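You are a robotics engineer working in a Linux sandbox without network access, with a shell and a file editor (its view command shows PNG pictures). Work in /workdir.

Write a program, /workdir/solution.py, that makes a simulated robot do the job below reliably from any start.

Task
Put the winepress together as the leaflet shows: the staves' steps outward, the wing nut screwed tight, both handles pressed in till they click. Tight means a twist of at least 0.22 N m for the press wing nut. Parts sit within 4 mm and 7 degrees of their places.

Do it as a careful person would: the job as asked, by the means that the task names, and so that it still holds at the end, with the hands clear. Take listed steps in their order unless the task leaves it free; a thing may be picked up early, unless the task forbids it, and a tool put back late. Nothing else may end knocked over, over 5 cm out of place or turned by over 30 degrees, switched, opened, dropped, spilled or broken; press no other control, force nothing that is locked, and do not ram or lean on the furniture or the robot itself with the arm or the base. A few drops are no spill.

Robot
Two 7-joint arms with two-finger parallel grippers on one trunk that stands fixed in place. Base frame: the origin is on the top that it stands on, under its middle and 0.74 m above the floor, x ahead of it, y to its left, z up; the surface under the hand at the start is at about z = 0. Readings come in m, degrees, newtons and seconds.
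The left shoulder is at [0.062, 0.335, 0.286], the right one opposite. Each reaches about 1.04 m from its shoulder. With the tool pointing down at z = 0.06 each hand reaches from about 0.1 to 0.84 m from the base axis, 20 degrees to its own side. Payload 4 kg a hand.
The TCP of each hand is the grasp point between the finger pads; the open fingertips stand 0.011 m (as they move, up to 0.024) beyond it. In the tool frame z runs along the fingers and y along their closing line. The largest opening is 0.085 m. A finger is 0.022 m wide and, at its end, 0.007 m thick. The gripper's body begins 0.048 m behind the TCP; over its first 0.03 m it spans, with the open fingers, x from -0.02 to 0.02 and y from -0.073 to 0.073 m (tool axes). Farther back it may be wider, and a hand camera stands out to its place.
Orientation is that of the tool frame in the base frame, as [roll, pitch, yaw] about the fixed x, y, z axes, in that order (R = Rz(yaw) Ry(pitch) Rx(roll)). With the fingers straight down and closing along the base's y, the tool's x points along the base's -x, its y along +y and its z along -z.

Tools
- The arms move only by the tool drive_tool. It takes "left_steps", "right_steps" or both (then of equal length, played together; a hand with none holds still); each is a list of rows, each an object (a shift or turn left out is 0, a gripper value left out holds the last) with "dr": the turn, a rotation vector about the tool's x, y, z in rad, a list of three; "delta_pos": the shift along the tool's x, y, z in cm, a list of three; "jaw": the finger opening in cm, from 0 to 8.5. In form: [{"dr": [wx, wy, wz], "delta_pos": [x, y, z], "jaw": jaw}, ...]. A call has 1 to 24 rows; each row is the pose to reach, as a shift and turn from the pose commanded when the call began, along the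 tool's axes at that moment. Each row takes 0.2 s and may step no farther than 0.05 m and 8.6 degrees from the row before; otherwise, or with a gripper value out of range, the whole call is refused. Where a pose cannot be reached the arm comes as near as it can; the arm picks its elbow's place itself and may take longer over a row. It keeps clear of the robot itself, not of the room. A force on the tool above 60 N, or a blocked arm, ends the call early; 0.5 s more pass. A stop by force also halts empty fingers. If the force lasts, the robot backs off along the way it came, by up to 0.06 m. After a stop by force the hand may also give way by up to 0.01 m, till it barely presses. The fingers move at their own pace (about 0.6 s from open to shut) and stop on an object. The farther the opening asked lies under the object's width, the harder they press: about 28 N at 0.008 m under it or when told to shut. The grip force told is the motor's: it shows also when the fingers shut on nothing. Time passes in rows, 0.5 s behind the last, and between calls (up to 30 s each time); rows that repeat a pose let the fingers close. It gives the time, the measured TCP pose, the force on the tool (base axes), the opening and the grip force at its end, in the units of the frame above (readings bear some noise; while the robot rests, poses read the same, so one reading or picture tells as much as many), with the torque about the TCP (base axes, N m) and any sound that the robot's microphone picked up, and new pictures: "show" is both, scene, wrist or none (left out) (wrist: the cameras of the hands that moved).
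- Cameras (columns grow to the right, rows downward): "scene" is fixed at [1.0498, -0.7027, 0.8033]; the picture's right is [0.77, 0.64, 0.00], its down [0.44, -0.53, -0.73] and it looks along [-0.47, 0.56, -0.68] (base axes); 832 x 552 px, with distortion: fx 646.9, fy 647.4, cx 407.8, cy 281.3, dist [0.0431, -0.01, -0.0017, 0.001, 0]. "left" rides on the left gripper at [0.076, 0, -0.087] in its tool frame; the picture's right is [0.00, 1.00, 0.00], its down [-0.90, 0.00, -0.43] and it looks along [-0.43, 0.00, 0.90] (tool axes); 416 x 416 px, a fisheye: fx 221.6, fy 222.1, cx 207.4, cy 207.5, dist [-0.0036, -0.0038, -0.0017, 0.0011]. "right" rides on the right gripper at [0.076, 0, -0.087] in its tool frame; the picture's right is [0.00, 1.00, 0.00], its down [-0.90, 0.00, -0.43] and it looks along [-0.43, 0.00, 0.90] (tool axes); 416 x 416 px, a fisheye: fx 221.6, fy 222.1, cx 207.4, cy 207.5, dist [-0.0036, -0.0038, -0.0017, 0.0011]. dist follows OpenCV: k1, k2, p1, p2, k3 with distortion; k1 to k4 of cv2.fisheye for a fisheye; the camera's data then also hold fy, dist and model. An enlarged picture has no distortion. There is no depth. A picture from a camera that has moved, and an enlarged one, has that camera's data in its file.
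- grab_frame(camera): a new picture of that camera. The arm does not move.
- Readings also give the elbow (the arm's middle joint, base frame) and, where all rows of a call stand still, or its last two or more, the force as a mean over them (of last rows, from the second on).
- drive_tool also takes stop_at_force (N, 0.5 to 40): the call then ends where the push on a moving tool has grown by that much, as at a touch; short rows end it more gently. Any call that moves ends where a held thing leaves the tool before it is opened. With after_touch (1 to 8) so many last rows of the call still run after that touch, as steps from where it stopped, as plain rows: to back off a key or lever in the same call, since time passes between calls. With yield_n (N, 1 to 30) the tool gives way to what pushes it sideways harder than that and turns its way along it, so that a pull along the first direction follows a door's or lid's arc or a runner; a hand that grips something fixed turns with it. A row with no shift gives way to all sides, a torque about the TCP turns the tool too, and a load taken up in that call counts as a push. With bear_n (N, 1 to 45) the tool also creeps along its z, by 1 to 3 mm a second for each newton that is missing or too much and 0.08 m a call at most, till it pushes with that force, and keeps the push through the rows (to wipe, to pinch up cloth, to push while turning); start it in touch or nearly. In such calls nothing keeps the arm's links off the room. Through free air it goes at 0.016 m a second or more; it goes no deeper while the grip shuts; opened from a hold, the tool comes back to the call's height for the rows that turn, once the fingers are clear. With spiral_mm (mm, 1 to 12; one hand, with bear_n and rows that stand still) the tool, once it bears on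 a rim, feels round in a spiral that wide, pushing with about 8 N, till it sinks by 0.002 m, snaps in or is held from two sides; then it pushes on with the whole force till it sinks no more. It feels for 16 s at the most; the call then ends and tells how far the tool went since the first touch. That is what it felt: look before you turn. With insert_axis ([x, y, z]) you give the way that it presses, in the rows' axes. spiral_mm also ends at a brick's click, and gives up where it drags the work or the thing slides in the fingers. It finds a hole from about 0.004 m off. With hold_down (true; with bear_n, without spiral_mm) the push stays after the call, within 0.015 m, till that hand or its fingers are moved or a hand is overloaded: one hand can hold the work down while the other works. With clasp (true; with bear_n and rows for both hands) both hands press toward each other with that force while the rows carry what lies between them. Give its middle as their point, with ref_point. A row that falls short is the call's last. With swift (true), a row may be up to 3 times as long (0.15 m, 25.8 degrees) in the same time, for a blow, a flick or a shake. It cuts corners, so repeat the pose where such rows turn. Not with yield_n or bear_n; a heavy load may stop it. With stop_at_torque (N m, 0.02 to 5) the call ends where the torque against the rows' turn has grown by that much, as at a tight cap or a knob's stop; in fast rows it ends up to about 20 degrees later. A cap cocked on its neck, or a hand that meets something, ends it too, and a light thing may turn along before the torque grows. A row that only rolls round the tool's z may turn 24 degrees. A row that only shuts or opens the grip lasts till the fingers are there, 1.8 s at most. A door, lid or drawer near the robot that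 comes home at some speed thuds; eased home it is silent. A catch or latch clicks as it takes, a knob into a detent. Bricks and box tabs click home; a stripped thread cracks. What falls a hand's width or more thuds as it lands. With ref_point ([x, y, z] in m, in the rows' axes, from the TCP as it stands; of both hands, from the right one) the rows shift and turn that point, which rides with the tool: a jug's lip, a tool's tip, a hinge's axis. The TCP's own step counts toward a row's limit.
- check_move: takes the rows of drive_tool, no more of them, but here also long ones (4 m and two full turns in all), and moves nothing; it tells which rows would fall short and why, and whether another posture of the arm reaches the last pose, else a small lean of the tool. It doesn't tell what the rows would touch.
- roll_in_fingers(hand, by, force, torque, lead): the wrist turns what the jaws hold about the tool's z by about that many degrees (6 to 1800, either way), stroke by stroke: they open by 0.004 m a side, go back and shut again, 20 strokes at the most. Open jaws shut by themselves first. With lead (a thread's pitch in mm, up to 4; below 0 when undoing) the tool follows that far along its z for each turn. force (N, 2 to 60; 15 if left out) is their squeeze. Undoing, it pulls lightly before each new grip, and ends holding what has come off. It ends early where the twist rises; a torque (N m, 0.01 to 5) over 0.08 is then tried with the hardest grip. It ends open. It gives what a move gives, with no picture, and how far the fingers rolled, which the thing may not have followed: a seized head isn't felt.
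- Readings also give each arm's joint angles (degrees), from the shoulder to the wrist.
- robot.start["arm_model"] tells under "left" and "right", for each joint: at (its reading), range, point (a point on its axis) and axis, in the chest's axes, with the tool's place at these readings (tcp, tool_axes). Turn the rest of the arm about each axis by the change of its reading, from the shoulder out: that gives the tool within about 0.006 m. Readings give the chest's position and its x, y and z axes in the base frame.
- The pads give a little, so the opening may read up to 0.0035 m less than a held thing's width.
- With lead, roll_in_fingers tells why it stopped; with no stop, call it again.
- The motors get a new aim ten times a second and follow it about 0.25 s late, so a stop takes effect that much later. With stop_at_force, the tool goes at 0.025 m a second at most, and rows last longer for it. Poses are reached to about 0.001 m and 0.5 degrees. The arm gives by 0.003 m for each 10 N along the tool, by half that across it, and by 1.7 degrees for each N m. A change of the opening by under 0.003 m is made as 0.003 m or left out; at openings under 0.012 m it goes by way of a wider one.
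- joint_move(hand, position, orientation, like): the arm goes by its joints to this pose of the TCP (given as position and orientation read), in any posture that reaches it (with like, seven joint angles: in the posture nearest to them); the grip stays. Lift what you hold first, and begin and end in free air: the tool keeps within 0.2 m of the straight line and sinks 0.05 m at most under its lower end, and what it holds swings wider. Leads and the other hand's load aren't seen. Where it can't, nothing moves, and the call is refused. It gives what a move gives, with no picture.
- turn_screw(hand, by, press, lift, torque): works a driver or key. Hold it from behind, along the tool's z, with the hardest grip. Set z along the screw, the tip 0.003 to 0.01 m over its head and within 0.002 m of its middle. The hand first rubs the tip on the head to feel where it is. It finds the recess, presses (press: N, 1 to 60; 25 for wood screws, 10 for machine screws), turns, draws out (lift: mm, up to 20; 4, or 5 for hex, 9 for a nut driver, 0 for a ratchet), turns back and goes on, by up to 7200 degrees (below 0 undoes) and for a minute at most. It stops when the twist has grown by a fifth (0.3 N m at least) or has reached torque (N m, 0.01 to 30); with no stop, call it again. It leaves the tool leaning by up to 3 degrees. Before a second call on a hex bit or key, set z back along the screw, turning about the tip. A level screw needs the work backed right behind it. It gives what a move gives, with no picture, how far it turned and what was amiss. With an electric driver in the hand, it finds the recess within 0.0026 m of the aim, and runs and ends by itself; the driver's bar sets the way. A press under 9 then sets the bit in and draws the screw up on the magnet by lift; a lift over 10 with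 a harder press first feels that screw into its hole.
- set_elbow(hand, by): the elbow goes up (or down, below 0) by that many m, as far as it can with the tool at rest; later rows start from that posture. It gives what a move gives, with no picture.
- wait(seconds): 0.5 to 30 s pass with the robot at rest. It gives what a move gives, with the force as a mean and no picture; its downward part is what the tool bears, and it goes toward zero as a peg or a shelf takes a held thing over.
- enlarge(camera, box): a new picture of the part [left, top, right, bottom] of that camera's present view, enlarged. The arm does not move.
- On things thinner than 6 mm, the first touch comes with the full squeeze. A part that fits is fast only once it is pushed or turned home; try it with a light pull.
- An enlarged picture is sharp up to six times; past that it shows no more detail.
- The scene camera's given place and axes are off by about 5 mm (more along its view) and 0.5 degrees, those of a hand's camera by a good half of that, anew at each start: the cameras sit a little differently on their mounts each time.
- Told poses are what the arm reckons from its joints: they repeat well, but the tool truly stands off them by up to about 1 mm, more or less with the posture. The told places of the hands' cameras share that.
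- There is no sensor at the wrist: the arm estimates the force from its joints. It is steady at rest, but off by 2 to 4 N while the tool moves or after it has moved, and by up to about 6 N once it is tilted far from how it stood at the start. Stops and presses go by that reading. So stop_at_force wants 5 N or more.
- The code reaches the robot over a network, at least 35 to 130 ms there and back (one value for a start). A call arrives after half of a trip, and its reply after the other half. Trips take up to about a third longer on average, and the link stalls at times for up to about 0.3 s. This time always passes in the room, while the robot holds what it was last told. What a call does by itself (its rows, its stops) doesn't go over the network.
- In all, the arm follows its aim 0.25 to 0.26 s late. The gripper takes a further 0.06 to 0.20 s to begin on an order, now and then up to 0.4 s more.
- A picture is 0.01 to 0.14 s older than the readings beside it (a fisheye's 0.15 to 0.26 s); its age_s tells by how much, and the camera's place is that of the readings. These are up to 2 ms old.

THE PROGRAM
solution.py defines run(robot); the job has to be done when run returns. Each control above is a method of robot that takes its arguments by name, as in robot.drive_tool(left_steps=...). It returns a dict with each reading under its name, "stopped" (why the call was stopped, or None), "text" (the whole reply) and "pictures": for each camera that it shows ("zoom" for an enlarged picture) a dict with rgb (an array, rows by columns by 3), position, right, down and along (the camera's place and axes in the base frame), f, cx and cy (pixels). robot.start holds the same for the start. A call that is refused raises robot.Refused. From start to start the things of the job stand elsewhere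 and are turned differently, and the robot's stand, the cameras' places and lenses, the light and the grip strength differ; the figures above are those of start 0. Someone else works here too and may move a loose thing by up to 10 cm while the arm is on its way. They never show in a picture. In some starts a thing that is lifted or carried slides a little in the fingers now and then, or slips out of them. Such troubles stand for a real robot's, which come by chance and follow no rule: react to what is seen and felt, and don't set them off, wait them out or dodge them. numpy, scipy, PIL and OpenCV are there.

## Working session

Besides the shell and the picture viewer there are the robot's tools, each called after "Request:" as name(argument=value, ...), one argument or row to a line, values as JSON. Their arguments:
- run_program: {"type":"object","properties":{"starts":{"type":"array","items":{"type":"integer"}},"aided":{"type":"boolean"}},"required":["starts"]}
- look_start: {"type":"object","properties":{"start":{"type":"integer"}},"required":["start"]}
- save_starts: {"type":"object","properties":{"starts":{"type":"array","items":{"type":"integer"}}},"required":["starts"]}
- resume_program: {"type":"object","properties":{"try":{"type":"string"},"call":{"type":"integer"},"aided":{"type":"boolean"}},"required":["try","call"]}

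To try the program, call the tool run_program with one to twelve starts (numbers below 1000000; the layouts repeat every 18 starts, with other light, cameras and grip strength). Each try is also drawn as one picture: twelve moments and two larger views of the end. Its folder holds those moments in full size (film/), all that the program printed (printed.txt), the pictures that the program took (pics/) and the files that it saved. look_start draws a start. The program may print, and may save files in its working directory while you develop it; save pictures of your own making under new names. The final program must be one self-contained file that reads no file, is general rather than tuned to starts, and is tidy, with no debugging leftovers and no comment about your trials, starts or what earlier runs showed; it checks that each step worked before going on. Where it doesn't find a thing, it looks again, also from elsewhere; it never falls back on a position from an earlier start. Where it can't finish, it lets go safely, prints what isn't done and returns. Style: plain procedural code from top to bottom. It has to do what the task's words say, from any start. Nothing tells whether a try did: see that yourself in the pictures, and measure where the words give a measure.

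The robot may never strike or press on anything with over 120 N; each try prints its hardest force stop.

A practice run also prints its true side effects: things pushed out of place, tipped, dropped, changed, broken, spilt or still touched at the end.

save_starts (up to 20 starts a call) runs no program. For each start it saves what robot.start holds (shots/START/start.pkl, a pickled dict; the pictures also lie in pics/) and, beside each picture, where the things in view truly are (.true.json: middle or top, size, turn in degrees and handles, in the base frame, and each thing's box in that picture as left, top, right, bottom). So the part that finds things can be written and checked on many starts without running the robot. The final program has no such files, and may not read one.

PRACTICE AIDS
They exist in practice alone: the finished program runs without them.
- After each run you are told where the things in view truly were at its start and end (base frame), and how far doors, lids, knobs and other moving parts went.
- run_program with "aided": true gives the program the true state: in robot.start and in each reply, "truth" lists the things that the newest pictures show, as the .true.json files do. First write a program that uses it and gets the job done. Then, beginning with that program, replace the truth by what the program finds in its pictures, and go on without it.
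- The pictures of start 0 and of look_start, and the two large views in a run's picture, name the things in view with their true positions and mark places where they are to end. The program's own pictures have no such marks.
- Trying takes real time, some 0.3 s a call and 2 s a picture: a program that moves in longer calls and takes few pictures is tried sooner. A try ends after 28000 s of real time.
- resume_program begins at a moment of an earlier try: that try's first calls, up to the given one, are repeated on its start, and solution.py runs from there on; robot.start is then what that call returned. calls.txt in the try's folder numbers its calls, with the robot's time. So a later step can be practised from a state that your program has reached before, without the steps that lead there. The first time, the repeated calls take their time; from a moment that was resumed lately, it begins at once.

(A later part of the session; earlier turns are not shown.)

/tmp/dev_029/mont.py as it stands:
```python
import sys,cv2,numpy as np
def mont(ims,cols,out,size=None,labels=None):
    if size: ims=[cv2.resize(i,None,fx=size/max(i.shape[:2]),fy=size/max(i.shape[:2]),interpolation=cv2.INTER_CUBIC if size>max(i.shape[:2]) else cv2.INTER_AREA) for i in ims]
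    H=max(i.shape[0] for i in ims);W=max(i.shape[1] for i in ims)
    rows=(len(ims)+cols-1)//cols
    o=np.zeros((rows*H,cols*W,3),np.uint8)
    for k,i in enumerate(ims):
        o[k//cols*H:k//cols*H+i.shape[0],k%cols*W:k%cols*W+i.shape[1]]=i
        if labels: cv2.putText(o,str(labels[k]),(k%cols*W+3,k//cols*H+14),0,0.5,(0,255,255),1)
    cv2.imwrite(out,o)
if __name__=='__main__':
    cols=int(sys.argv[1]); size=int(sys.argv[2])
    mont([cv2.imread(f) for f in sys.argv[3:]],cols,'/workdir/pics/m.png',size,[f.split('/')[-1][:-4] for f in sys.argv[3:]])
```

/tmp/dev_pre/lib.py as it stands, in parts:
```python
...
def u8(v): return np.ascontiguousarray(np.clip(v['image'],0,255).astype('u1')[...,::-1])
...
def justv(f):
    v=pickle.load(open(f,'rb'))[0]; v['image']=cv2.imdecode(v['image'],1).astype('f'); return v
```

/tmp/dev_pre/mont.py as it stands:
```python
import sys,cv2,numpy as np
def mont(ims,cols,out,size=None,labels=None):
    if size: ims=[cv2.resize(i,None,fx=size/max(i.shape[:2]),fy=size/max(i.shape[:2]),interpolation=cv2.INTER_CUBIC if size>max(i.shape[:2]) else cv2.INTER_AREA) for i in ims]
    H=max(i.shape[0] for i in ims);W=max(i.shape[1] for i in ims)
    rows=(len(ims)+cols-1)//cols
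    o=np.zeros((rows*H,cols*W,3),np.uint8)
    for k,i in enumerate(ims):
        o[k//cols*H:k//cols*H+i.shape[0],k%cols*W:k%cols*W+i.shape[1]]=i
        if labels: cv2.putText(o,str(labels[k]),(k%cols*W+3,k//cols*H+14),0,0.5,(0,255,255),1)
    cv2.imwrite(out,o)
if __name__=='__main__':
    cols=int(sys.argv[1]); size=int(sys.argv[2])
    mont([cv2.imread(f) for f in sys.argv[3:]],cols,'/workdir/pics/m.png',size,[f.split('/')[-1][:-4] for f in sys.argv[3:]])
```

```bash
cd /workdir; cat dev/lib.py dev/z_drop.py; for f in runs/02[4-9]*/log.txt runs/03*/log.txt; do awk -v f=$f '/^== /{k=$2" "$3} /went since the first touch/{print f,k,$0}' $f; done | cut -c1-230 | sed 's/runs\///; s/\/log.txt//; s/  */ /g'; echo; for f in runs/02[4-9]*/log.txt runs/03*/log.txt; do awk -v f=$f '/^== /{k=$3} k=="handle" && /^  push/{print f,$0}' $f; done | cut -c1-130 | sed 's/runs\///; s/\/log.txt//; s/  */ /g' | awk '{print $1,$6,$7,$8,$9,$10,$11,$12,$13,$14,$15}' | tail -50; python3 dev/mont.py 6 270 $(ls runs/031_start35/d*_8_study* | sed -n '4,9p') $(ls runs/031_start35/d*_8_watch* | sed -n '5,10p')
```

```text
import time,sys,pickle,json,os; sys.path.insert(0,'/workdir/dev')
from mont import mont
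exec(''.join(open('/workdir/dev/'+f+'.py').read() for f in ['a_geom','b_shapes','c_parts','d_fit','e_arm','f_find','g_plan','h_task','x_dev'] if os.path.exists('/workdir/dev/'+f+'.py')))
import builtins; print=builtins.print
def survey_data(k):
    o,_,a,r=pickle.load(open(f'/workdir/runs/020_start{k}/survey.pkl','rb'))
    for v in o.values(): v['image']=v['image'].astype('f')
    ARM.update(a); READ.update(r); reset_mounts(); return o
def ray(v,u,w):
    T=camera_pose(v); d=np.r_[(np.array([u,w])-v['c'])/v['f'],1.]
    for _ in range(30): d[:2]+=(np.array([u,w])-pixels(v,d))/v['f']*(1 if v['lens']!='fisheye' else 1+d[:2]@d[:2]*.5)
    return T[:3,3],unit(T[:3,:3]@d)
def tri(*rays):
    A=sum(np.eye(3)-np.outer(d,d) for c,d in rays); b=sum((np.eye(3)-np.outer(d,d))@c for c,d in rays); p=np.linalg.solve(A,b); return p*1000,[round(np.linalg.norm(np.cross(p-c,d))*1000,1) for c,d in rays]
def onz(r,z): return (r[0]+r[1]*(z-r[0][2])/r[1][2])*1000
KS=(0,1,2,3,4,5,6,7,8,9,10,11,13,14,16,17)
def tiles_data(k):
    import glob
    cal,whole,tiles,m,sp,a,l,r=pickle.load(open(glob.glob(f'/workdir/runs/02[12]_start{k}/survey.pkl')[0],'rb'))
    for v in cal+list(whole.values())+sum(tiles.values(),[]): v['image']=v['image'].astype('f')
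    ARM.update(a); READ.update(r); LENS.update(l); MOUNT.update(m); WORLD.clear(); return cal,whole,tiles,sp
def truth(k): return json.load(open(f'/workdir/shots/{k}/pics/000_scene.true.json'))['things']
def u8(v): return np.ascontiguousarray(np.clip(v['image'],0,255).astype('u1')[...,::-1])
def yaws(lo,hi,step): return [upright((0,0,0),a*DEG) for a in np.arange(lo,hi,step)]
def ready(k):
    cal,whole,tiles,sp=tiles_data(k); m,sp,nu=pickle.load(open('/workdir/dev/cals.pkl','rb'))[k]; MOUNT.update(m)
    for v,n in zip(cal,nu): v['nudge']=n
    st=add('stand',sp); return cal,whole,tiles,st
def loadv(f):
    v,W,A,R,M,F=pickle.load(open(f,'rb')); v['image']=cv2.imdecode(v['image'],1).astype('f')
    WORLD[:]=[dict(b,model=MODEL[b['kind']]) for b in W]; FITTED[:]=F; MOUNT.update(M); READ.update(R); TINT.clear(); TINT.update(R.get('TINT',{})); LINK.clear(); LOST.clear(); LOST.update(R.get('LOST') or ({k:R['last'] for k in KIT} if R.get('last') is not None else {}))
    for k,p in F: the_stand()['model']=joined(the_stand()['model'],MODEL[k],p)
    for h in HANDS: ARM[h]=dict(A[h],held=None if A[h]['held'] is None else WORLD[A[h]['held']])
    return v
def justv(f):
    v=pickle.load(open(f,'rb'))[0]; v['image']=cv2.imdecode(v['image'],1).astype('f'); return v


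RNG=np.random.RandomState(); LEFT=[None]
DROPPED={k:1 for k in list(RNG.permutation(10)[:9])+[RNG.choice([10,11]),RNG.choice([13,14]),RNG.choice([12,15,19]),RNG.choice([17,18,19,19])]}
_go0=go
def go(hand,*goals,jaw=None,step=0.04):
    arm=ARM[hand]; k=len(FITTED)
    if arm['held'] and goals and sys._getframe(1).f_code.co_name in('cross','take') and k not in DROPPED:
        if LEFT[0] is None: LEFT[0]=RNG.uniform(0.015,0.2)
        poses,start=[],arm['aim']
        for g in goals: poses+=between(hand,start,g,step); start=g
        prev=arm['aim']
        for i,p in enumerate(poses[:21]):
            LEFT[0]-=distance(p[:3,3],prev[:3,3]); prev=p
            if LEFT[0]<0:
                LEFT[0]=None; DROPPED[k]=1; part=poses[:i+3]; rows=rows_to(hand,part); rows[i]['jaw']=min(8.5,100*arm['width']+.6)
                lost=arm['held']; act('drive_tool',**{hand+'_steps':rows}); arm['aim']=tool(hand); arm['held']=None
                forget(lost); LOST[lost['kind']]=middle_of(lost); print('DROP',k,lost['kind'],_tag(),middle_of(lost)*1000,'low',round(points_of(lost)[:,2].min()*1000),'r',round(distance(middle_of(lost)[:2],the_stand()['pose'][:2,3])*1000))
                SNAP.append(k)
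                raise Trouble('dropped on purpose')
    return _go0(hand,*goals,jaw=jaw,step=step)
SNAP=[]
_fp0=find_press
def find_press():
    _fp0()
    if SNAP:
        m=LOST[ORDER[len(FITTED)]]*(1,1,0); v=tile_views(m)
        cv2.imwrite(f'drop{SNAP.pop():02d}.jpg',np.hstack([cv2.resize(np.clip(x['image'],0,255).astype('u1')[...,::-1],(416,416)) for x in v]))
_add0=add_part
def add_part(kind):
    if time.time()-T0>LIMIT: raise Lost('test time is up')
    return _add0(kind)
_st0=search_tiles
def search_tiles(*a):
    if time.time()-T0>LIMIT: raise Lost('test time is up')
    return _st0(*a)
LIMIT=8400
_build0=build
def build(kind):
    LEFT[0]=None
    _build0(kind)
024_start2 1 stave [135s #86 351r] push_in r [556.6 51.4 141.3] F [1.3 0.4 0.7] Tz 0.0 o 0.0108 the right tool went since the first touch: [0.001, 0.0003, -0.0155] stopped in row 2 (right hand): it sank and bea
025_start10 4 stave [288s #198 688r] push_in r [565.1 6.9 141.7] F [ 0.1 -0.5 1.7] Tz -0.03 o 0.0108 the right tool went since the first touch: [0.0017, -0.001, -0.0157] stopped in row 2 (right hand): it sank
026_start10 2 stave [177s #119 462r] push_in r [594.3 8. 141.5] F [-0.1 -0.7 1.6] Tz -0.06 o 0.0108 the right tool went since the first touch: [-0.0014, -0.0006, -0.0158] stopped in row 2 (right hand): it sa
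026_start13 8 stave [352s #266 950r] push_in r [564.5 -89.9 157.3] F [0.1 2.7 7.2] Tz -0.13 o 0.0108 the right tool went since the first touch: [0.0015, -0.0008, -0.0021]
026_start17 1 stave [150s #92 392r] push_in r [586.2 60.5 148.5] F [ 0.6 1.7 -4.4] Tz -0.13 o 0.0112 the right tool went since the first touch: [-0.0028, -0.001, -0.0081] stopped in row 2 (right hand): it sank
026_start7 0 stave [117s #67 314r] push_in r [462. 28.9 140.5] F [2.2 0. 0.5] Tz 0.08 o 0.0109 the right tool went since the first touch: [0.0007, -0.0001, -0.0156] stopped in row 2 (right hand): it sank and 
026_start7 1 stave [152s #93 401r] push_in r [476.5 0.7 141.3] F [ 0. -0.3 -1.5] Tz 0.03 o 0.0109 the right tool went since the first touch: [-0.0007, 0.0013, -0.016] stopped in row 2 (right hand): it sank an
026_start7 9 stave [397s #293 1054r] push_in r [385.7 -43.2 140.3] F [ 1.3 -2.5 6. ] Tz 0.15 o 0.0112 the right tool went since the first touch: [-0.0025, 0.0031, -0.001]
027_start1 12 plate [3602s #1633 9888r] push_in r [510. -9. 198.1] F [-0.7 2.6 9.7] Tz 0.04 o 0.03 the right tool went since the first touch: [0.0006, -0.0014, -0.0006]
027_start1 12 plate [3617s #1641 9944r] push_in r [509.8 -8.7 197.7] F [0.6 1.3 0.5] Tz 0.04 o 0.03 the right tool went since the first touch: [-0.0008, -0.0008, 0.0] stopped in row 2 (right hand): it sank and 
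027_start1 12 plate [3631s #1649 9997r] push_in r [511.4 -7.6 197.8] F [-0.3 1.2 2.3] Tz -0.03 o 0.03 the right tool went since the first touch: [0.0017, 0.0002, 0.0] stopped in row 2 (right hand): it sank an
027_start1 12 plate [3691s #1688 10200r] push_in r [506.8 -12.3 195.1] F [0. 0.5 8.3] Tz 0.09 o 0.03 the right tool went since the first touch: [-0.0013, -0.0008, -0.0009]
027_start1 12 plate [3716s #1696 10311r] push_in r [508.5 -11. 194.1] F [-3.6 -0.6 12.6] Tz 0.03 o 0.03 the right tool went since the first touch: [0.0002, -0.0001, -0.001]
027_start1 12 plate [3741s #1704 10414r] push_in r [508.8 -11.1 192.7] F [-2.9 -1.1 10.4] Tz 0.06 o 0.03 the right tool went since the first touch: [0.0002, 0.0002, -0.001]
027_start1 12 plate [3763s #1720 10486r] push_in r [507.3 -11.2 192.8] F [0.6 0.6 1.3] Tz 0.05 o 0.03 the right tool went since the first touch: [-0.0017, -0.0001, 0.0] stopped in row 2 (right hand): it sank and
027_start1 12 plate [3788s #1728 10590r] push_in r [507.3 -11.3 191.5] F [0.2 0. 9.5] Tz 0.0 o 0.03 the right tool went since the first touch: [-0.001, -0.0006, -0.0008]
027_start1 12 plate [3813s #1736 10711r] push_in r [509.3 -11.7 191. ] F [-0.6 2.3 7.5] Tz 0.04 o 0.03 the right tool went since the first touch: [-0.0003, -0.0012, -0.0005]
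027_start1 12 plate [3848s #1752 10849r] push_in r [509.6 -11.5 190.3] F [-0.3 9.5 7.6] Tz 0.0 o 0.03 the right tool went since the first touch: [-0.0002, -0.0013, -0.0008]
027_start1 12 plate [3873s #1760 10953r] push_in r [508.7 -11.5 189.6] F [ 5.7 10.6 7. ] Tz -0.02 o 0.03 the right tool went since the first touch: [-0.0012, -0.0015, -0.0007]
027_start1 12 plate [3897s #1768 11059r] push_in r [508.9 -10.2 188.4] F [2.6 1.4 7.6] Tz 0.12 o 0.0295 the right tool went since the first touch: [-0.0008, 0.0002, -0.001]
027_start1 12 plate [3947s #1807 11197r] push_in r [506.9 -13. 195.4] F [-1.3 3.1 2.8] Tz 0.04 o 0.0295 the right tool went since the first touch: [-0.0014, -0.0012, -0.0003] stopped in row 2 (right hand): it
027_start1 12 plate [3972s #1815 11303r] push_in r [507.7 -12.1 194.6] F [-0.9 1.5 8.5] Tz 0.04 o 0.0295 the right tool went since the first touch: [-0.0001, -0.0009, -0.0009]
027_start1 12 plate [3997s #1823 11408r] push_in r [507.4 -11.3 193.9] F [ 1. -0.1 7.8] Tz 0.11 o 0.0295 the right tool went since the first touch: [-0.0007, 0.0003, -0.0008]
027_start1 12 plate [4024s #1839 11518r] push_in r [507.9 -12.2 193.7] F [0.3 3.5 2.2] Tz 0.05 o 0.0295 the right tool went since the first touch: [-0.001, -0.0012, -0.0003] stopped in row 2 (right hand): it san
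027_start1 12 plate [4049s #1847 11635r] push_in r [509. -11.1 193.1] F [-1. 0.3 10.4] Tz 0.0 o 0.0295 the right tool went since the first touch: [0.0005, -0.0004, -0.0006]
027_start1 12 plate [4074s #1855 11738r] push_in r [508.9 -11.9 191.8] F [-0.5 11.1 7.3] Tz 0.11 o 0.0295 the right tool went since the first touch: [0.0005, -0.0013, -0.0008]
027_start1 12 plate [4107s #1871 11860r] push_in r [508.2 -10.7 190.7] F [ 2.6 -0.8 7.3] Tz 0.0 o 0.0295 the right tool went since the first touch: [-0.0014, 0.0007, -0.0007]
027_start1 12 plate [4132s #1879 11960r] push_in r [508. -10.5 190.1] F [2.1 1.3 7.8] Tz -0.05 o 0.0295 the right tool went since the first touch: [-0.0014, 0.0, -0.0007]
027_start1 12 plate [4157s #1887 12064r] push_in r [509.3 -10.1 189.4] F [-2.2 0.5 8.7] Tz 0.05 o 0.0295 the right tool went since the first touch: [-0.0001, -0.0001, -0.0007]
027_start9 1 stave [303s #170 854r] push_in r [582.1 -62.1 141.2] F [-0.4 0.1 1.5] Tz 0.01 o 0.0107 the right tool went since the first touch: [0.0008, 0.0019, -0.0174] stopped in row 2 (right hand): it sank a
027_start9 5 stave [1958s #879 5421r] push_in r [513.7 -16.1 142.3] F [-1.5 0.4 0.7] Tz 0.0 o 0.0107 the right tool went since the first touch: [0.0034, -0.0003, -0.015] stopped in row 2 (right hand): it sank 
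027_start9 12 plate [5689s #2380 15569r] push_in r [527.8 -68.4 196. ] F [-9.3 11.6 10.9] Tz -0.01 o 0.0295 the right tool went since the first touch: [0.0001, -0.0017, -0.0003] stops so far: 3, the hardest at 6
027_start9 12 plate [5713s #2388 15670r] push_in r [526.9 -67.3 195.3] F [-0.7 0.3 8.2] Tz 0.34 o 0.0295 the right tool went since the first touch: [-0.0011, -0.0011, -0.0005] stops so far: 3, the hardest at 6
027_start9 12 plate [5728s #2396 15727r] push_in r [528.1 -67.7 195.2] F [-0.5 3.5 1.9] Tz 0.25 o 0.0295 the right tool went since the first touch: [-0.0006, -0.0017, -0.0002] stops so far: 3, the hardest at 6
027_start9 12 plate [5761s #2412 15849r] push_in r [528.5 -67.5 194.6] F [0.2 3.5 9.4] Tz 0.07 o 0.0295 the right tool went since the first touch: [-0.0004, -0.0013, -0.0005] stops so far: 3, the hardest at 60 N
027_start9 12 plate [5785s #2420 15950r] push_in r [529.9 -66.6 194.4] F [-4.1 -1.3 11.8] Tz 0.13 o 0.0295 the right tool went since the first touch: [0.0006, -0.0007, -0.0005] stops so far: 3, the hardest at 60
027_start9 12 plate [5809s #2428 16043r] push_in r [529.8 -67.1 194.1] F [-4.1 -1. 13.8] Tz 0.17 o 0.0295 the right tool went since the first touch: [0.0007, -0.0013, -0.0004] stops so far: 3, the hardest at 60
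027_start9 12 plate [5842s #2444 16184r] push_in r [528.4 -65.8 193.4] F [ 2.4 -2.3 12. ] Tz 0.23 o 0.0295 the right tool went since the first touch: [-0.0007, -0.001, -0.0008] stops so far: 3, the hardest at 60
027_start9 12 plate [5867s #2452 16300r] push_in r [528.1 -66.2 193. ] F [11. 3.3 9.7] Tz 0.19 o 0.0295 the right tool went since the first touch: [-0.0015, -0.0013, -0.0005] stops so far: 3, the hardest at 6
027_start9 12 plate [5879s #2460 16346r] push_in r [528.6 -66. 192.8] F [-0.5 1.3 4.4] Tz 0.16 o 0.0295 the right tool went since the first touch: [-0.001, -0.0014, -0.0001] stops so far: 3, the hardest at 60
029_start8 7 stave [447s #294 1204r] push_in r [558.5 -48.9 141. ] F [-0.5 -0.5 0.5] Tz 0.07 o 0.0108 the right tool went since the first touch: [0.0004, 0.0009, -0.0176] stopped in row 2 (right hand): it sank 
029_start9 1 stave [194s #113 530r] push_in r [582.1 -64.9 140.8] F [-0.6 1.6 0. ] Tz 0.05 o 0.0107 the right tool went since the first touch: [0.0008, -0.0001, -0.0176] stopped in row 2 (right hand): it sank 
029_start9 3 stave [254s #164 680r] push_in r [572.9 -94.8 140.8] F [ 0. -0.9 -1.4] Tz 0.06 o 0.0107 the right tool went since the first touch: [0.0009, 0.0, -0.0053] stopped in row 2 (right hand): it sank and 
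029_start9 4 stave [296s #189 789r] push_in r [512.9 -17.8 140.8] F [ 0.6 0.1 -0.4] Tz 0.12 o 0.0107 the right tool went since the first touch: [0.0037, -0.0015, -0.0165] stopped in row 2 (right hand): it sank 
029_start9 18 handle [1458s #999 4373r] push_in l [557.2 -78. 214.2] F [-0.7 0.3 2.2] Tz 0.05 o 0.0215 the left tool went since the first touch: [-0.0011, 0.0003, -0.0087] stopped in row 2 (left hand): it san
030_start22 2 stave [285s #176 633r] push_in r [616.8 58.1 141.4] F [-1.2 5.4 6.5] Tz 0.2 o 0.0113 the right tool went since the first touch: [0.0002, -0.0008, -0.0009]
030_start30 1 stave [156s #91 404r] push_in r [576.8 83.7 140.8] F [ 1.9 -0.9 2.3] Tz 0.25 o 0.0106 the right tool went since the first touch: [0.0027, -0.0026, -0.0168] stopped in row 2 (right hand): it sank 
030_start30 8 stave [361s #268 850r] push_in r [532.1 -7. 140.9] F [-2. -0.9 0.9] Tz -0.04 o 0.0106 the right tool went since the first touch: [0.0001, 0.002, -0.0157] stopped in row 2 (right hand): it sank 
030_start30 9 stave [412s #295 992r] push_in r [508.1 12.1 140. ] F [-5.1 6. 8.7] Tz 0.02 o 0.0106 the right tool went since the first touch: [0.0008, -0.0008, -0.0006]
030_start32 8 stave [470s #319 1079r] push_in r [434.9 32.4 141.2] F [ 0.4 -1.2 0.9] Tz -0.01 o 0.0108 the right tool went since the first touch: [-0.0003, -0.0003, -0.0157] stopped in row 2 (right hand): it s
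031_start19 0 stave [124s #68 381r] push_in r [557.6 4.9 140.6] F [-0.7 -0.6 0.7] Tz 0.07 o 0.0109 the right tool went since the first touch: [0.0003, 0.0003, -0.0156] stopped in row 2 (right hand): it sank a
031_start19 1 stave [154s #93 462r] push_in r [539.4 31. 141.4] F [-0.3 0. 1.5] Tz 0.08 o 0.0109 the right tool went since the first touch: [0.0006, 0.0004, -0.0157] stopped in row 2 (right hand): it sank a
031_start19 5 stave [506s #276 1394r] push_in l [474.2 26.3 142. ] F [-1.7 0.9 1.2] Tz 0.07 o 0.0109 the left tool went since the first touch: [-0.0025, -0.003, -0.0174] stopped in row 2 (left hand): it sank 
031_start19 17 handle [1599s #866 5043r] push_in l [505.4 -41.1 212. ] F [-4.4 0. 10. ] Tz -0.02 o 0.0218 the left tool went since the first touch: [0.0102, -0.0023, -0.0012]
031_start25 6 stave [293s #216 817r] push_in r [379. 13.7 140.8] F [-3.4 -0.1 1.6] Tz 0.05 o 0.0109 the right tool went since the first touch: [0.0006, 0.0009, -0.0124] stopped in row 2 (right hand): it sank 
031_start25 8 stave [354s #266 975r] push_in r [375.8 -17.4 141.2] F [ 0. -2.4 2.9] Tz -0.02 o 0.0109 the right tool went since the first touch: [0.0007, 0.0012, -0.0158] stopped in row 2 (right hand): it sank
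031_start26 1 stave [159s #93 464r] push_in r [618. 9.6 140.7] F [0.4 1.2 1.6] Tz -0.08 o 0.0108 the right tool went since the first touch: [0.0013, 0.0, -0.0158] stopped in row 2 (right hand): it sank and be
031_start35 2 stave [183s #119 540r] push_in r [612.6 8.4 157.3] F [-1.3 -2.7 8.6] Tz 0.0 o 0.0108 the right tool went since the first touch: [-0.0004, 0.004, -0.0021]
031_start50 0 stave [124s #67 367r] push_in r [521.6 83.5 140.5] F [-0.3 0.3 0.7] Tz 0.12 o 0.0112 the right tool went since the first touch: [0.0004, 0.0005, -0.0156] stopped in row 2 (right hand): it sank a
031_start50 9 stave [427s #311 1180r] push_in r [451.3 6.7 155.6] F [-5.6 2.5 7.1] Tz -0.03 o 0.0112 the right tool went since the first touch: [0.0002, 0.0002, -0.0018]

026_start13 True [ 0.09 -0.16 0.08] F [0. 2.7 2.3] o
026_start13 True [-0.21 -0.15 0.35] F [-1.8 5.9 3.7] o 0.0219
026_start17 True [ 0.38 -0.11 -0.23] F [-0.3 -0.9 -0.1] o
026_start17 True [ 0.52 -0.25 -0.15] F [ 0.4 -1.1 1.8]
026_start7 True [ 0.22 -0.24 -0.09] F [1.6 1.6 3.3] o
026_start7 True [-0.12 0.21 0.12] F [-1.6 -0.9 2.9] o 0.022
029_start1 True [ 0.02 -0.19 -0.33] F [-0.9 -0.9 2.4] o
029_start1 True [ 0.24 0.22 -0.02] F [ 0.1 -1.2 1.4]
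029_start6 True [ 0.45 -0.05 0.29] F [-0.5 1. 7.9] o
029_start8 True [ 0.2 -0.26 0.3 ] F [-1.4 0.8 2.2]
029_start9 True [ 0.19 0.07 -0.75] F [-0.8 -1.2 6. ]
029_start9 True [-1.04 0.51 -0.59] F [-0.7 0.3 2.2] o 0.0215
030_start18 True [ 0.27 -0.53 0.57] F [-3.4 2.5 6.9] o
030_start18 True [ 0.15 0.22 -0.14] F [-0.2 -1.9 4.4] o
030_start20 True [-0.14 -0.3 -0.24] F [-2.1 1.1 5. ] o
030_start20 True [-0.3 -0.08 -0.23] F [-0.9 -0.1 2.5] o 0.022
030_start22 True [-0.26 0.28 -0.2 ] F [0.4 1.9 3.9] o
030_start22 True [ 0.23 0.26 -0.12] F [ 2.5 -0.9 4.4]
030_start29 True [ 0.01 -0.3 0.16] F [-2.7 -1.2 3.7] o
030_start29 True [0.41 0.32 0.02] F [-2.5 -1.2 7.9] o 0.022
030_start30 True [ 0.49 0.27 -0.16] F [-1.9 0.8 3.6] o
030_start30 True [ 0.3 -0.01 0.61] F [0.6 4.4 5.8] o
030_start32 True [ 0.13 -0.16 -0.3 ] F [-1.1 0.2 3.7]
030_start32 True [ 0.01 -0.43 0.05] F [-1.2 0.3 2.9] o
030_start33 True [-0.17 0.31 0.07] F [ 1.5 -0.2 3.2] o
030_start33 True [-0.01 0.22 -0.23] F [-0.9 0. 4.6] o 0.022
030_start34 True [ 0.3 -0.54 -0.21] F [-0.7 1.4 4.9] o
030_start34 True [ 0.24 -0.29 -0.21] F [1.2 0.6 6.5] o
031_start19 True [ 9.93 -2.4 -2.06] F [-4.4 0. 10. ]
031_start19 True [ 0.23 -0.83 -1.12] F [-4.5 0.7 0.6] o
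031_start19 True [ 0.16 -0.57 -2.06] F [-0.3 -1. 0.8] o
031_start21 True [ 0.16 0.17 -0.21] F [-2. -1.5 3.9] o
031_start21 True [-0.41 -0.09 -0.73] F [ 0.9 -0.4 4.4] o
031_start23 True [ 0.47 0.01 -0.97] F [ 2.2 -0.5 3.1]
031_start24 True [ 0.21 0.22 -0.28] F [-1.4 -0.8 6.6] o
031_start24 True [ 0.38 0.3 -0.62] F [-2.4 -0.5 3.8] o
031_start25 True [0.19 0.18 0.04] F [ 0.1 -1.4 3.6] o
031_start25 True [0.23 0.74 1.78] F [-1.4 1. 9.6] o 0.0215
031_start26 True [ 0.18 -0.03 -0. ] F [ 1.5 -0.3
031_start26 True [ 0.24 -0.43 0.06] F [0.7 0. 2.6] o
031_start27 True [ 0.28 -0.5 -0.05] F [-0.8 0.1 1.8] o
031_start27 True [0.23 0.17 0.07] F [-1.4 2.4 0.6] o 0.0218
031_start28 True [ 0.22 -0.05 -0.43] F [ 1.2 -0.9 3.8]
031_start28 True [ 0.62 -0.64 0.58] F [ 1.9 -1.7 5.2]
031_start31 True [-0.14 -0.47 -0.18] F [-0.7 0.3 3.9] o 0.0216
031_start31 True [-0.18 -0.1 -0.15] F [-2. -0.1 6.1] o 0.022
031_start35 True [0.36 0.55 0.5 ] F [-1.9 4.3 5. ]
031_start35 True [ 0.35 0.24 -0.2 ] F [-1.6 0.9 4.7]
031_start50 True [ 0.16 -0.11 -0.08] F [-1.8 0.6 4. ]
031_start50 True [ 0.18 -0.19 -0.79] F [-1.3 0.3 3.7] o
```

View /workdir/pics/m.png

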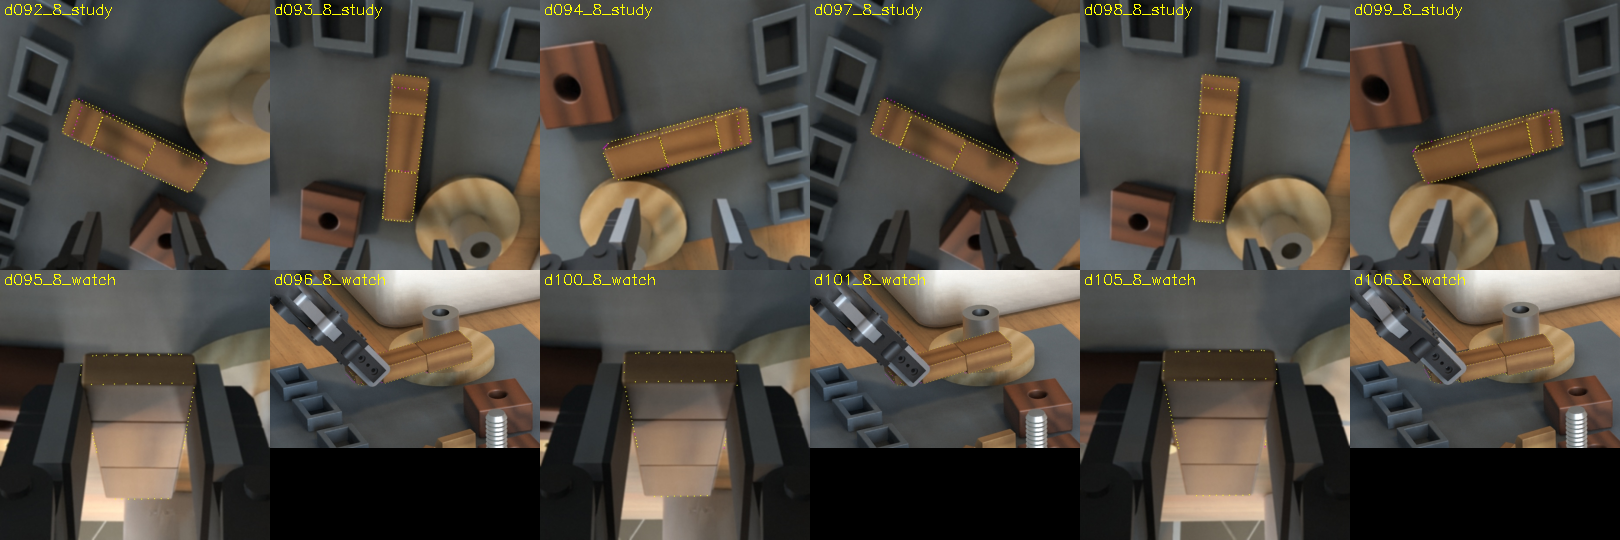

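```bash
cd /workdir; ls runs/031_start35/v*_8_* | sed -n '30,62p' | tr '\n' ' '; cat > /tmp/t.py <<'EOF'
exec(open('/workdir/dev/lib.py').read())
import glob
fs=sorted(glob.glob('/workdir/runs/031_start35/v*_8_study*'))
ws=sorted(glob.glob('/workdir/runs/031_start35/v*_8_watch*'))
ims=[u8(justv(f)) for f in fs[3:6]+ws[4:6]+fs[:1]]
ims=[cv2.resize(i,(560,int(560*i.shape[0]/i.shape[1]))) for i in ims]
ims=[np.pad(i,((0,560-i.shape[0]),(0,0),(0,0))) for i in ims]
cv2.imwrite('/workdir/pics/m.png',np.vstack([np.hstack(ims[:3]),np.hstack(ims[3:])]))
EOF
python3 /tmp/t.py; sed -n '/^== 12/,$p' runs/027_start9/log.txt | cut -c1-200 | head -40
```

```text
runs/031_start35/v0441_8_study_right.pkl runs/031_start35/v0447_8_watch_right.pkl runs/031_start35/v0448_8_watch_scene.pkl runs/031_start35/v0455_8_study_right.pkl runs/031_start35/v0458_8_study_right.pkl runs/031_start35/v0462_8_study_right.pkl runs/031_start35/v0468_8_watch_right.pkl runs/031_start35/v0469_8_watch_scene.pkl runs/031_start35/v0476_8_study_right.pkl runs/031_start35/v0479_8_study_right.pkl runs/031_start35/v0483_8_study_right.pkl runs/031_start35/v0489_8_watch_right.pkl runs/031_start35/v0490_8_watch_scene.pkl runs/031_start35/v0497_8_study_right.pkl runs/031_start35/v0500_8_study_right.pkl runs/031_start35/v0503_8_study_right.pkl runs/031_start35/v0509_8_watch_right.pkl runs/031_start35/v0510_8_watch_scene.pkl runs/031_start35/v0517_8_study_right.pkl runs/031_start35/v0520_8_study_right.pkl runs/031_start35/v0523_8_study_right.pkl runs/031_start35/v0529_8_watch_right.pkl runs/031_start35/v0530_8_watch_scene.pkl runs/031_start35/v0537_8_find_press_left.pkl runs/031_start35/v0538_8_find_press_right.pkl runs/031_start35/v0539_8_find_press_scene.pkl runs/031_start35/v0542_8_study_right.pkl runs/031_start35/v0546_8_study_right.pkl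 runs/031_start35/v0549_8_study_right.pkl runs/031_start35/v0555_8_watch_right.pkl runs/031_start35/v0556_8_watch_scene.pkl runs/031_start35/v0563_8_study_right.pkl runs/031_start35/v0567_8_study_right.pkl == 12 plate [5549s #2281 15195r]
      [5551s #2282 15198r] go r [ 430.4 -440.7  409.1] F [-0.9 -0.3  2.1] Tz 0.15 o 0.042 stops so far: 3, the hardest at 60 N
      [5553s #2283 15202r] go r [ 429.3 -439.9  112.7] F [-1.5 -1.2  1.9] Tz 0.04 o 0.042 stops so far: 3, the hardest at 60 N
  sight [5553s #2284 15203r] [-0.58  0.42 -0.57] [ 0.25  0.   -0.  ] z 8.0 tilt 0 0.91
  take [5553s #2284 15203r] right [ 474.01 -436.42   68.28] cost 0.2 crowd 0.0 lean 0,0 w 30 jaw 42 
      [5555s #2285 15205r] go r [ 475.3 -436.3  112.5] F [-0.4  0.1  2.2] Tz 0.15 o 0.042 stops so far: 3, the hardest at 60 N
      [5556s #2286 15207r] go r [ 474.2 -436.4   93.6] F [-1.4  1.7  2.4] Tz 0.16 o 0.042 stops so far: 3, the hardest at 60 N
      [5558s #2287 15210r] lower r [ 474.7 -436.5   68.6] F [-1.6  0.3  2.8] Tz 0.35 o 0.042 stops so far: 3, the hardest at 60 N
      [5560s #2288 15214r] set_jaw r [ 474.8 -436.4   68.4] F [-1.8 -0.5  3.3] Tz 0.29 o 0.03 stops so far: 3, the hardest at 60 N
      [5561s #2289 15218r] go r [ 474.  -436.4  100.5] F [ 0.1 -1.6  1. ] Tz -0.05 o 0.03 stops so far: 3, the hardest at 60 N
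  watch [5561s #2291 15219r] [-0.07 -1.06  0.84] [ 0.2  -0.09  0.  ] st [0. 0.] 0.0 plate=0.87/270
      [5563s #2292 15223r] go r [ 474.9 -437.   115.8] F [-0.6  0.3  2.1] Tz 0.02 o 0.03 stops so far: 3, the hardest at 60 N
      [5564s #2293 15226r] cross r [ 499.8 -259.8  115.7] F [-1.1 -1.5  1.7] Tz 0.2 o 0.0355 stops so far: 3, the hardest at 60 N
DROP 12 plate [5564s #2293 15226r] [ 499.54 -259.07   77.08] low 54 r 195
Trying again: dropped on purpose.
      [5566s #2294 15230r] go r [ 498.5 -261.5  410.3] F [-0.7 -0.5  1.2] Tz 0.06 o 0.0355 stops so far: 3, the hardest at 60 N
      [5568s #2295 15232r] go r [ 461.  -320.6  409.8] F [-1.7 -0.3  3.1] Tz 0.08 o 0.0355 stops so far: 3, the hardest at 60 N
      [5569s #2296 15233r] go r [ 461.  -320.6  409.8] F [-1.8 -0.3  3.1] Tz 0.07 o 0.0355 stops so far: 3, the hardest at 60 N
world [5569s #2320 15311r]  {'plate': 1}
world [5569s #2322 15317r] plate(486,-344,44;-116,19|1.27) {}
      [5601s #2323 15322r] go r [ 443.6 -346.5  410.2] F [-0.3  0.1  4.7] Tz 0.33 o 0.0415 stops so far: 3, the hardest at 60 N
      [5603s #2324 15325r] go r [ 443.2 -346.1  129.8] F [-2.5 -0.5  2.8] Tz 0.2 o 0.0415 stops so far: 3, the hardest at 60 N
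  sight [5603s #2325 15326r] [-0.24  0.51 -0.29] [ 0.69  0.73 -2.62] z 22.2 tilt 19 0.96
  take [5603s #2325 15326r] right [ 479.34 -354.4    79.25] cost 0.6 crowd 0.0 lean 19,0 w 30 jaw 42 
      [5605s #2326 15329r] go r [ 478.6 -353.9  129.9] F [-2.  -1.5  3.6] Tz 0.05 o 0.0415 stops so far: 3, the hardest at 60 N
      [5606s #2327 15330r] go r [ 478.8 -353.8  103.7] F [-1.4 -1.   2.8] Tz 0.29 o 0.0415 stops so far: 3, the hardest at 60 N
      [5608s #2328 15334r] lower r [ 479.2 -354.5   79.5] F [-3.3 -1.8  2.1] Tz 0.09 o 0.0415 stops so far: 3, the hardest at 60 N
      [5610s #2329 15337r] set_jaw r [ 479.2 -354.4   79.3] F [-3.5 -1.6  2.2] Tz 0.08 o 0.03 stops so far: 3, the hardest at 60 N
      [5611s #2330 15340r] go r [ 479.  -354.1  111.3] F [-2.1 -1.6  3.5] Tz 0.07 o 0.0 stops so far: 3, the hardest at 60 N stopped in row 5 (right hand): the held thing left the tool; 
      [5612s #2331 15342r] set_jaw r [ 479.  -354.   111.4] F [-1.8 -1.   3.8] Tz 0.09 o 0.036 stops so far: 3, the hardest at 60 N
Trying again: the press plate slipped out of the fingers.
      [5614s #2332 15346r] go r [ 478.7 -354.   409.9] F [-2.7 -1.4  3. ] Tz 0.05 o 0.036 stops so far: 3, the hardest at 60 N
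      [5616s #2333 15348r] go r [ 459.9 -319.5  409.8] F [-2.4 -0.2  2.1] Tz 0.1 o 0.036 stops so far: 3, the hardest at 60 N
      [5617s #2334 15349r] go r [ 459.9 -319.7  409.7] F [-2.4 -0.3  2.1] Tz 0.11 o 0.036 stops so far: 3, the hardest at 60 N
world [5617s #2356 15433r] plate(479,-345,31;2,0|1.31) {}
      [5647s #2357 15438r] go r [ 435.8 -346.8  409.4] F [-0.9  0.9  3.9] Tz 0.23 o 0.042 stops so far: 3, the hardest at 60 N
      [5649s #2358 15441r] go r [ 435.3 -346.1  113.4] F [-2.1  0.6  4.4] Tz 0.06 o 0.042 stops so far: 3, the hardest at 60 N
  sight [5649s #2359 15442r] [-0.81  0.94 -0.62] [ 0.16 -0.03 -0.  ] z 8.0 tilt 0 0.94
  take [5649s #2359 15442r] right [ 478.62 -343.96   68.28] cost 0.2 crowd 0.0 lean 0,0 w 30 jaw 42 
      [5651s #2360 15444r] go r [ 478.7 -343.   113.9] F [-1.7 -0.3  4. ] Tz 0.22 o 0.042 stops so far: 3, the hardest at 60 N
```

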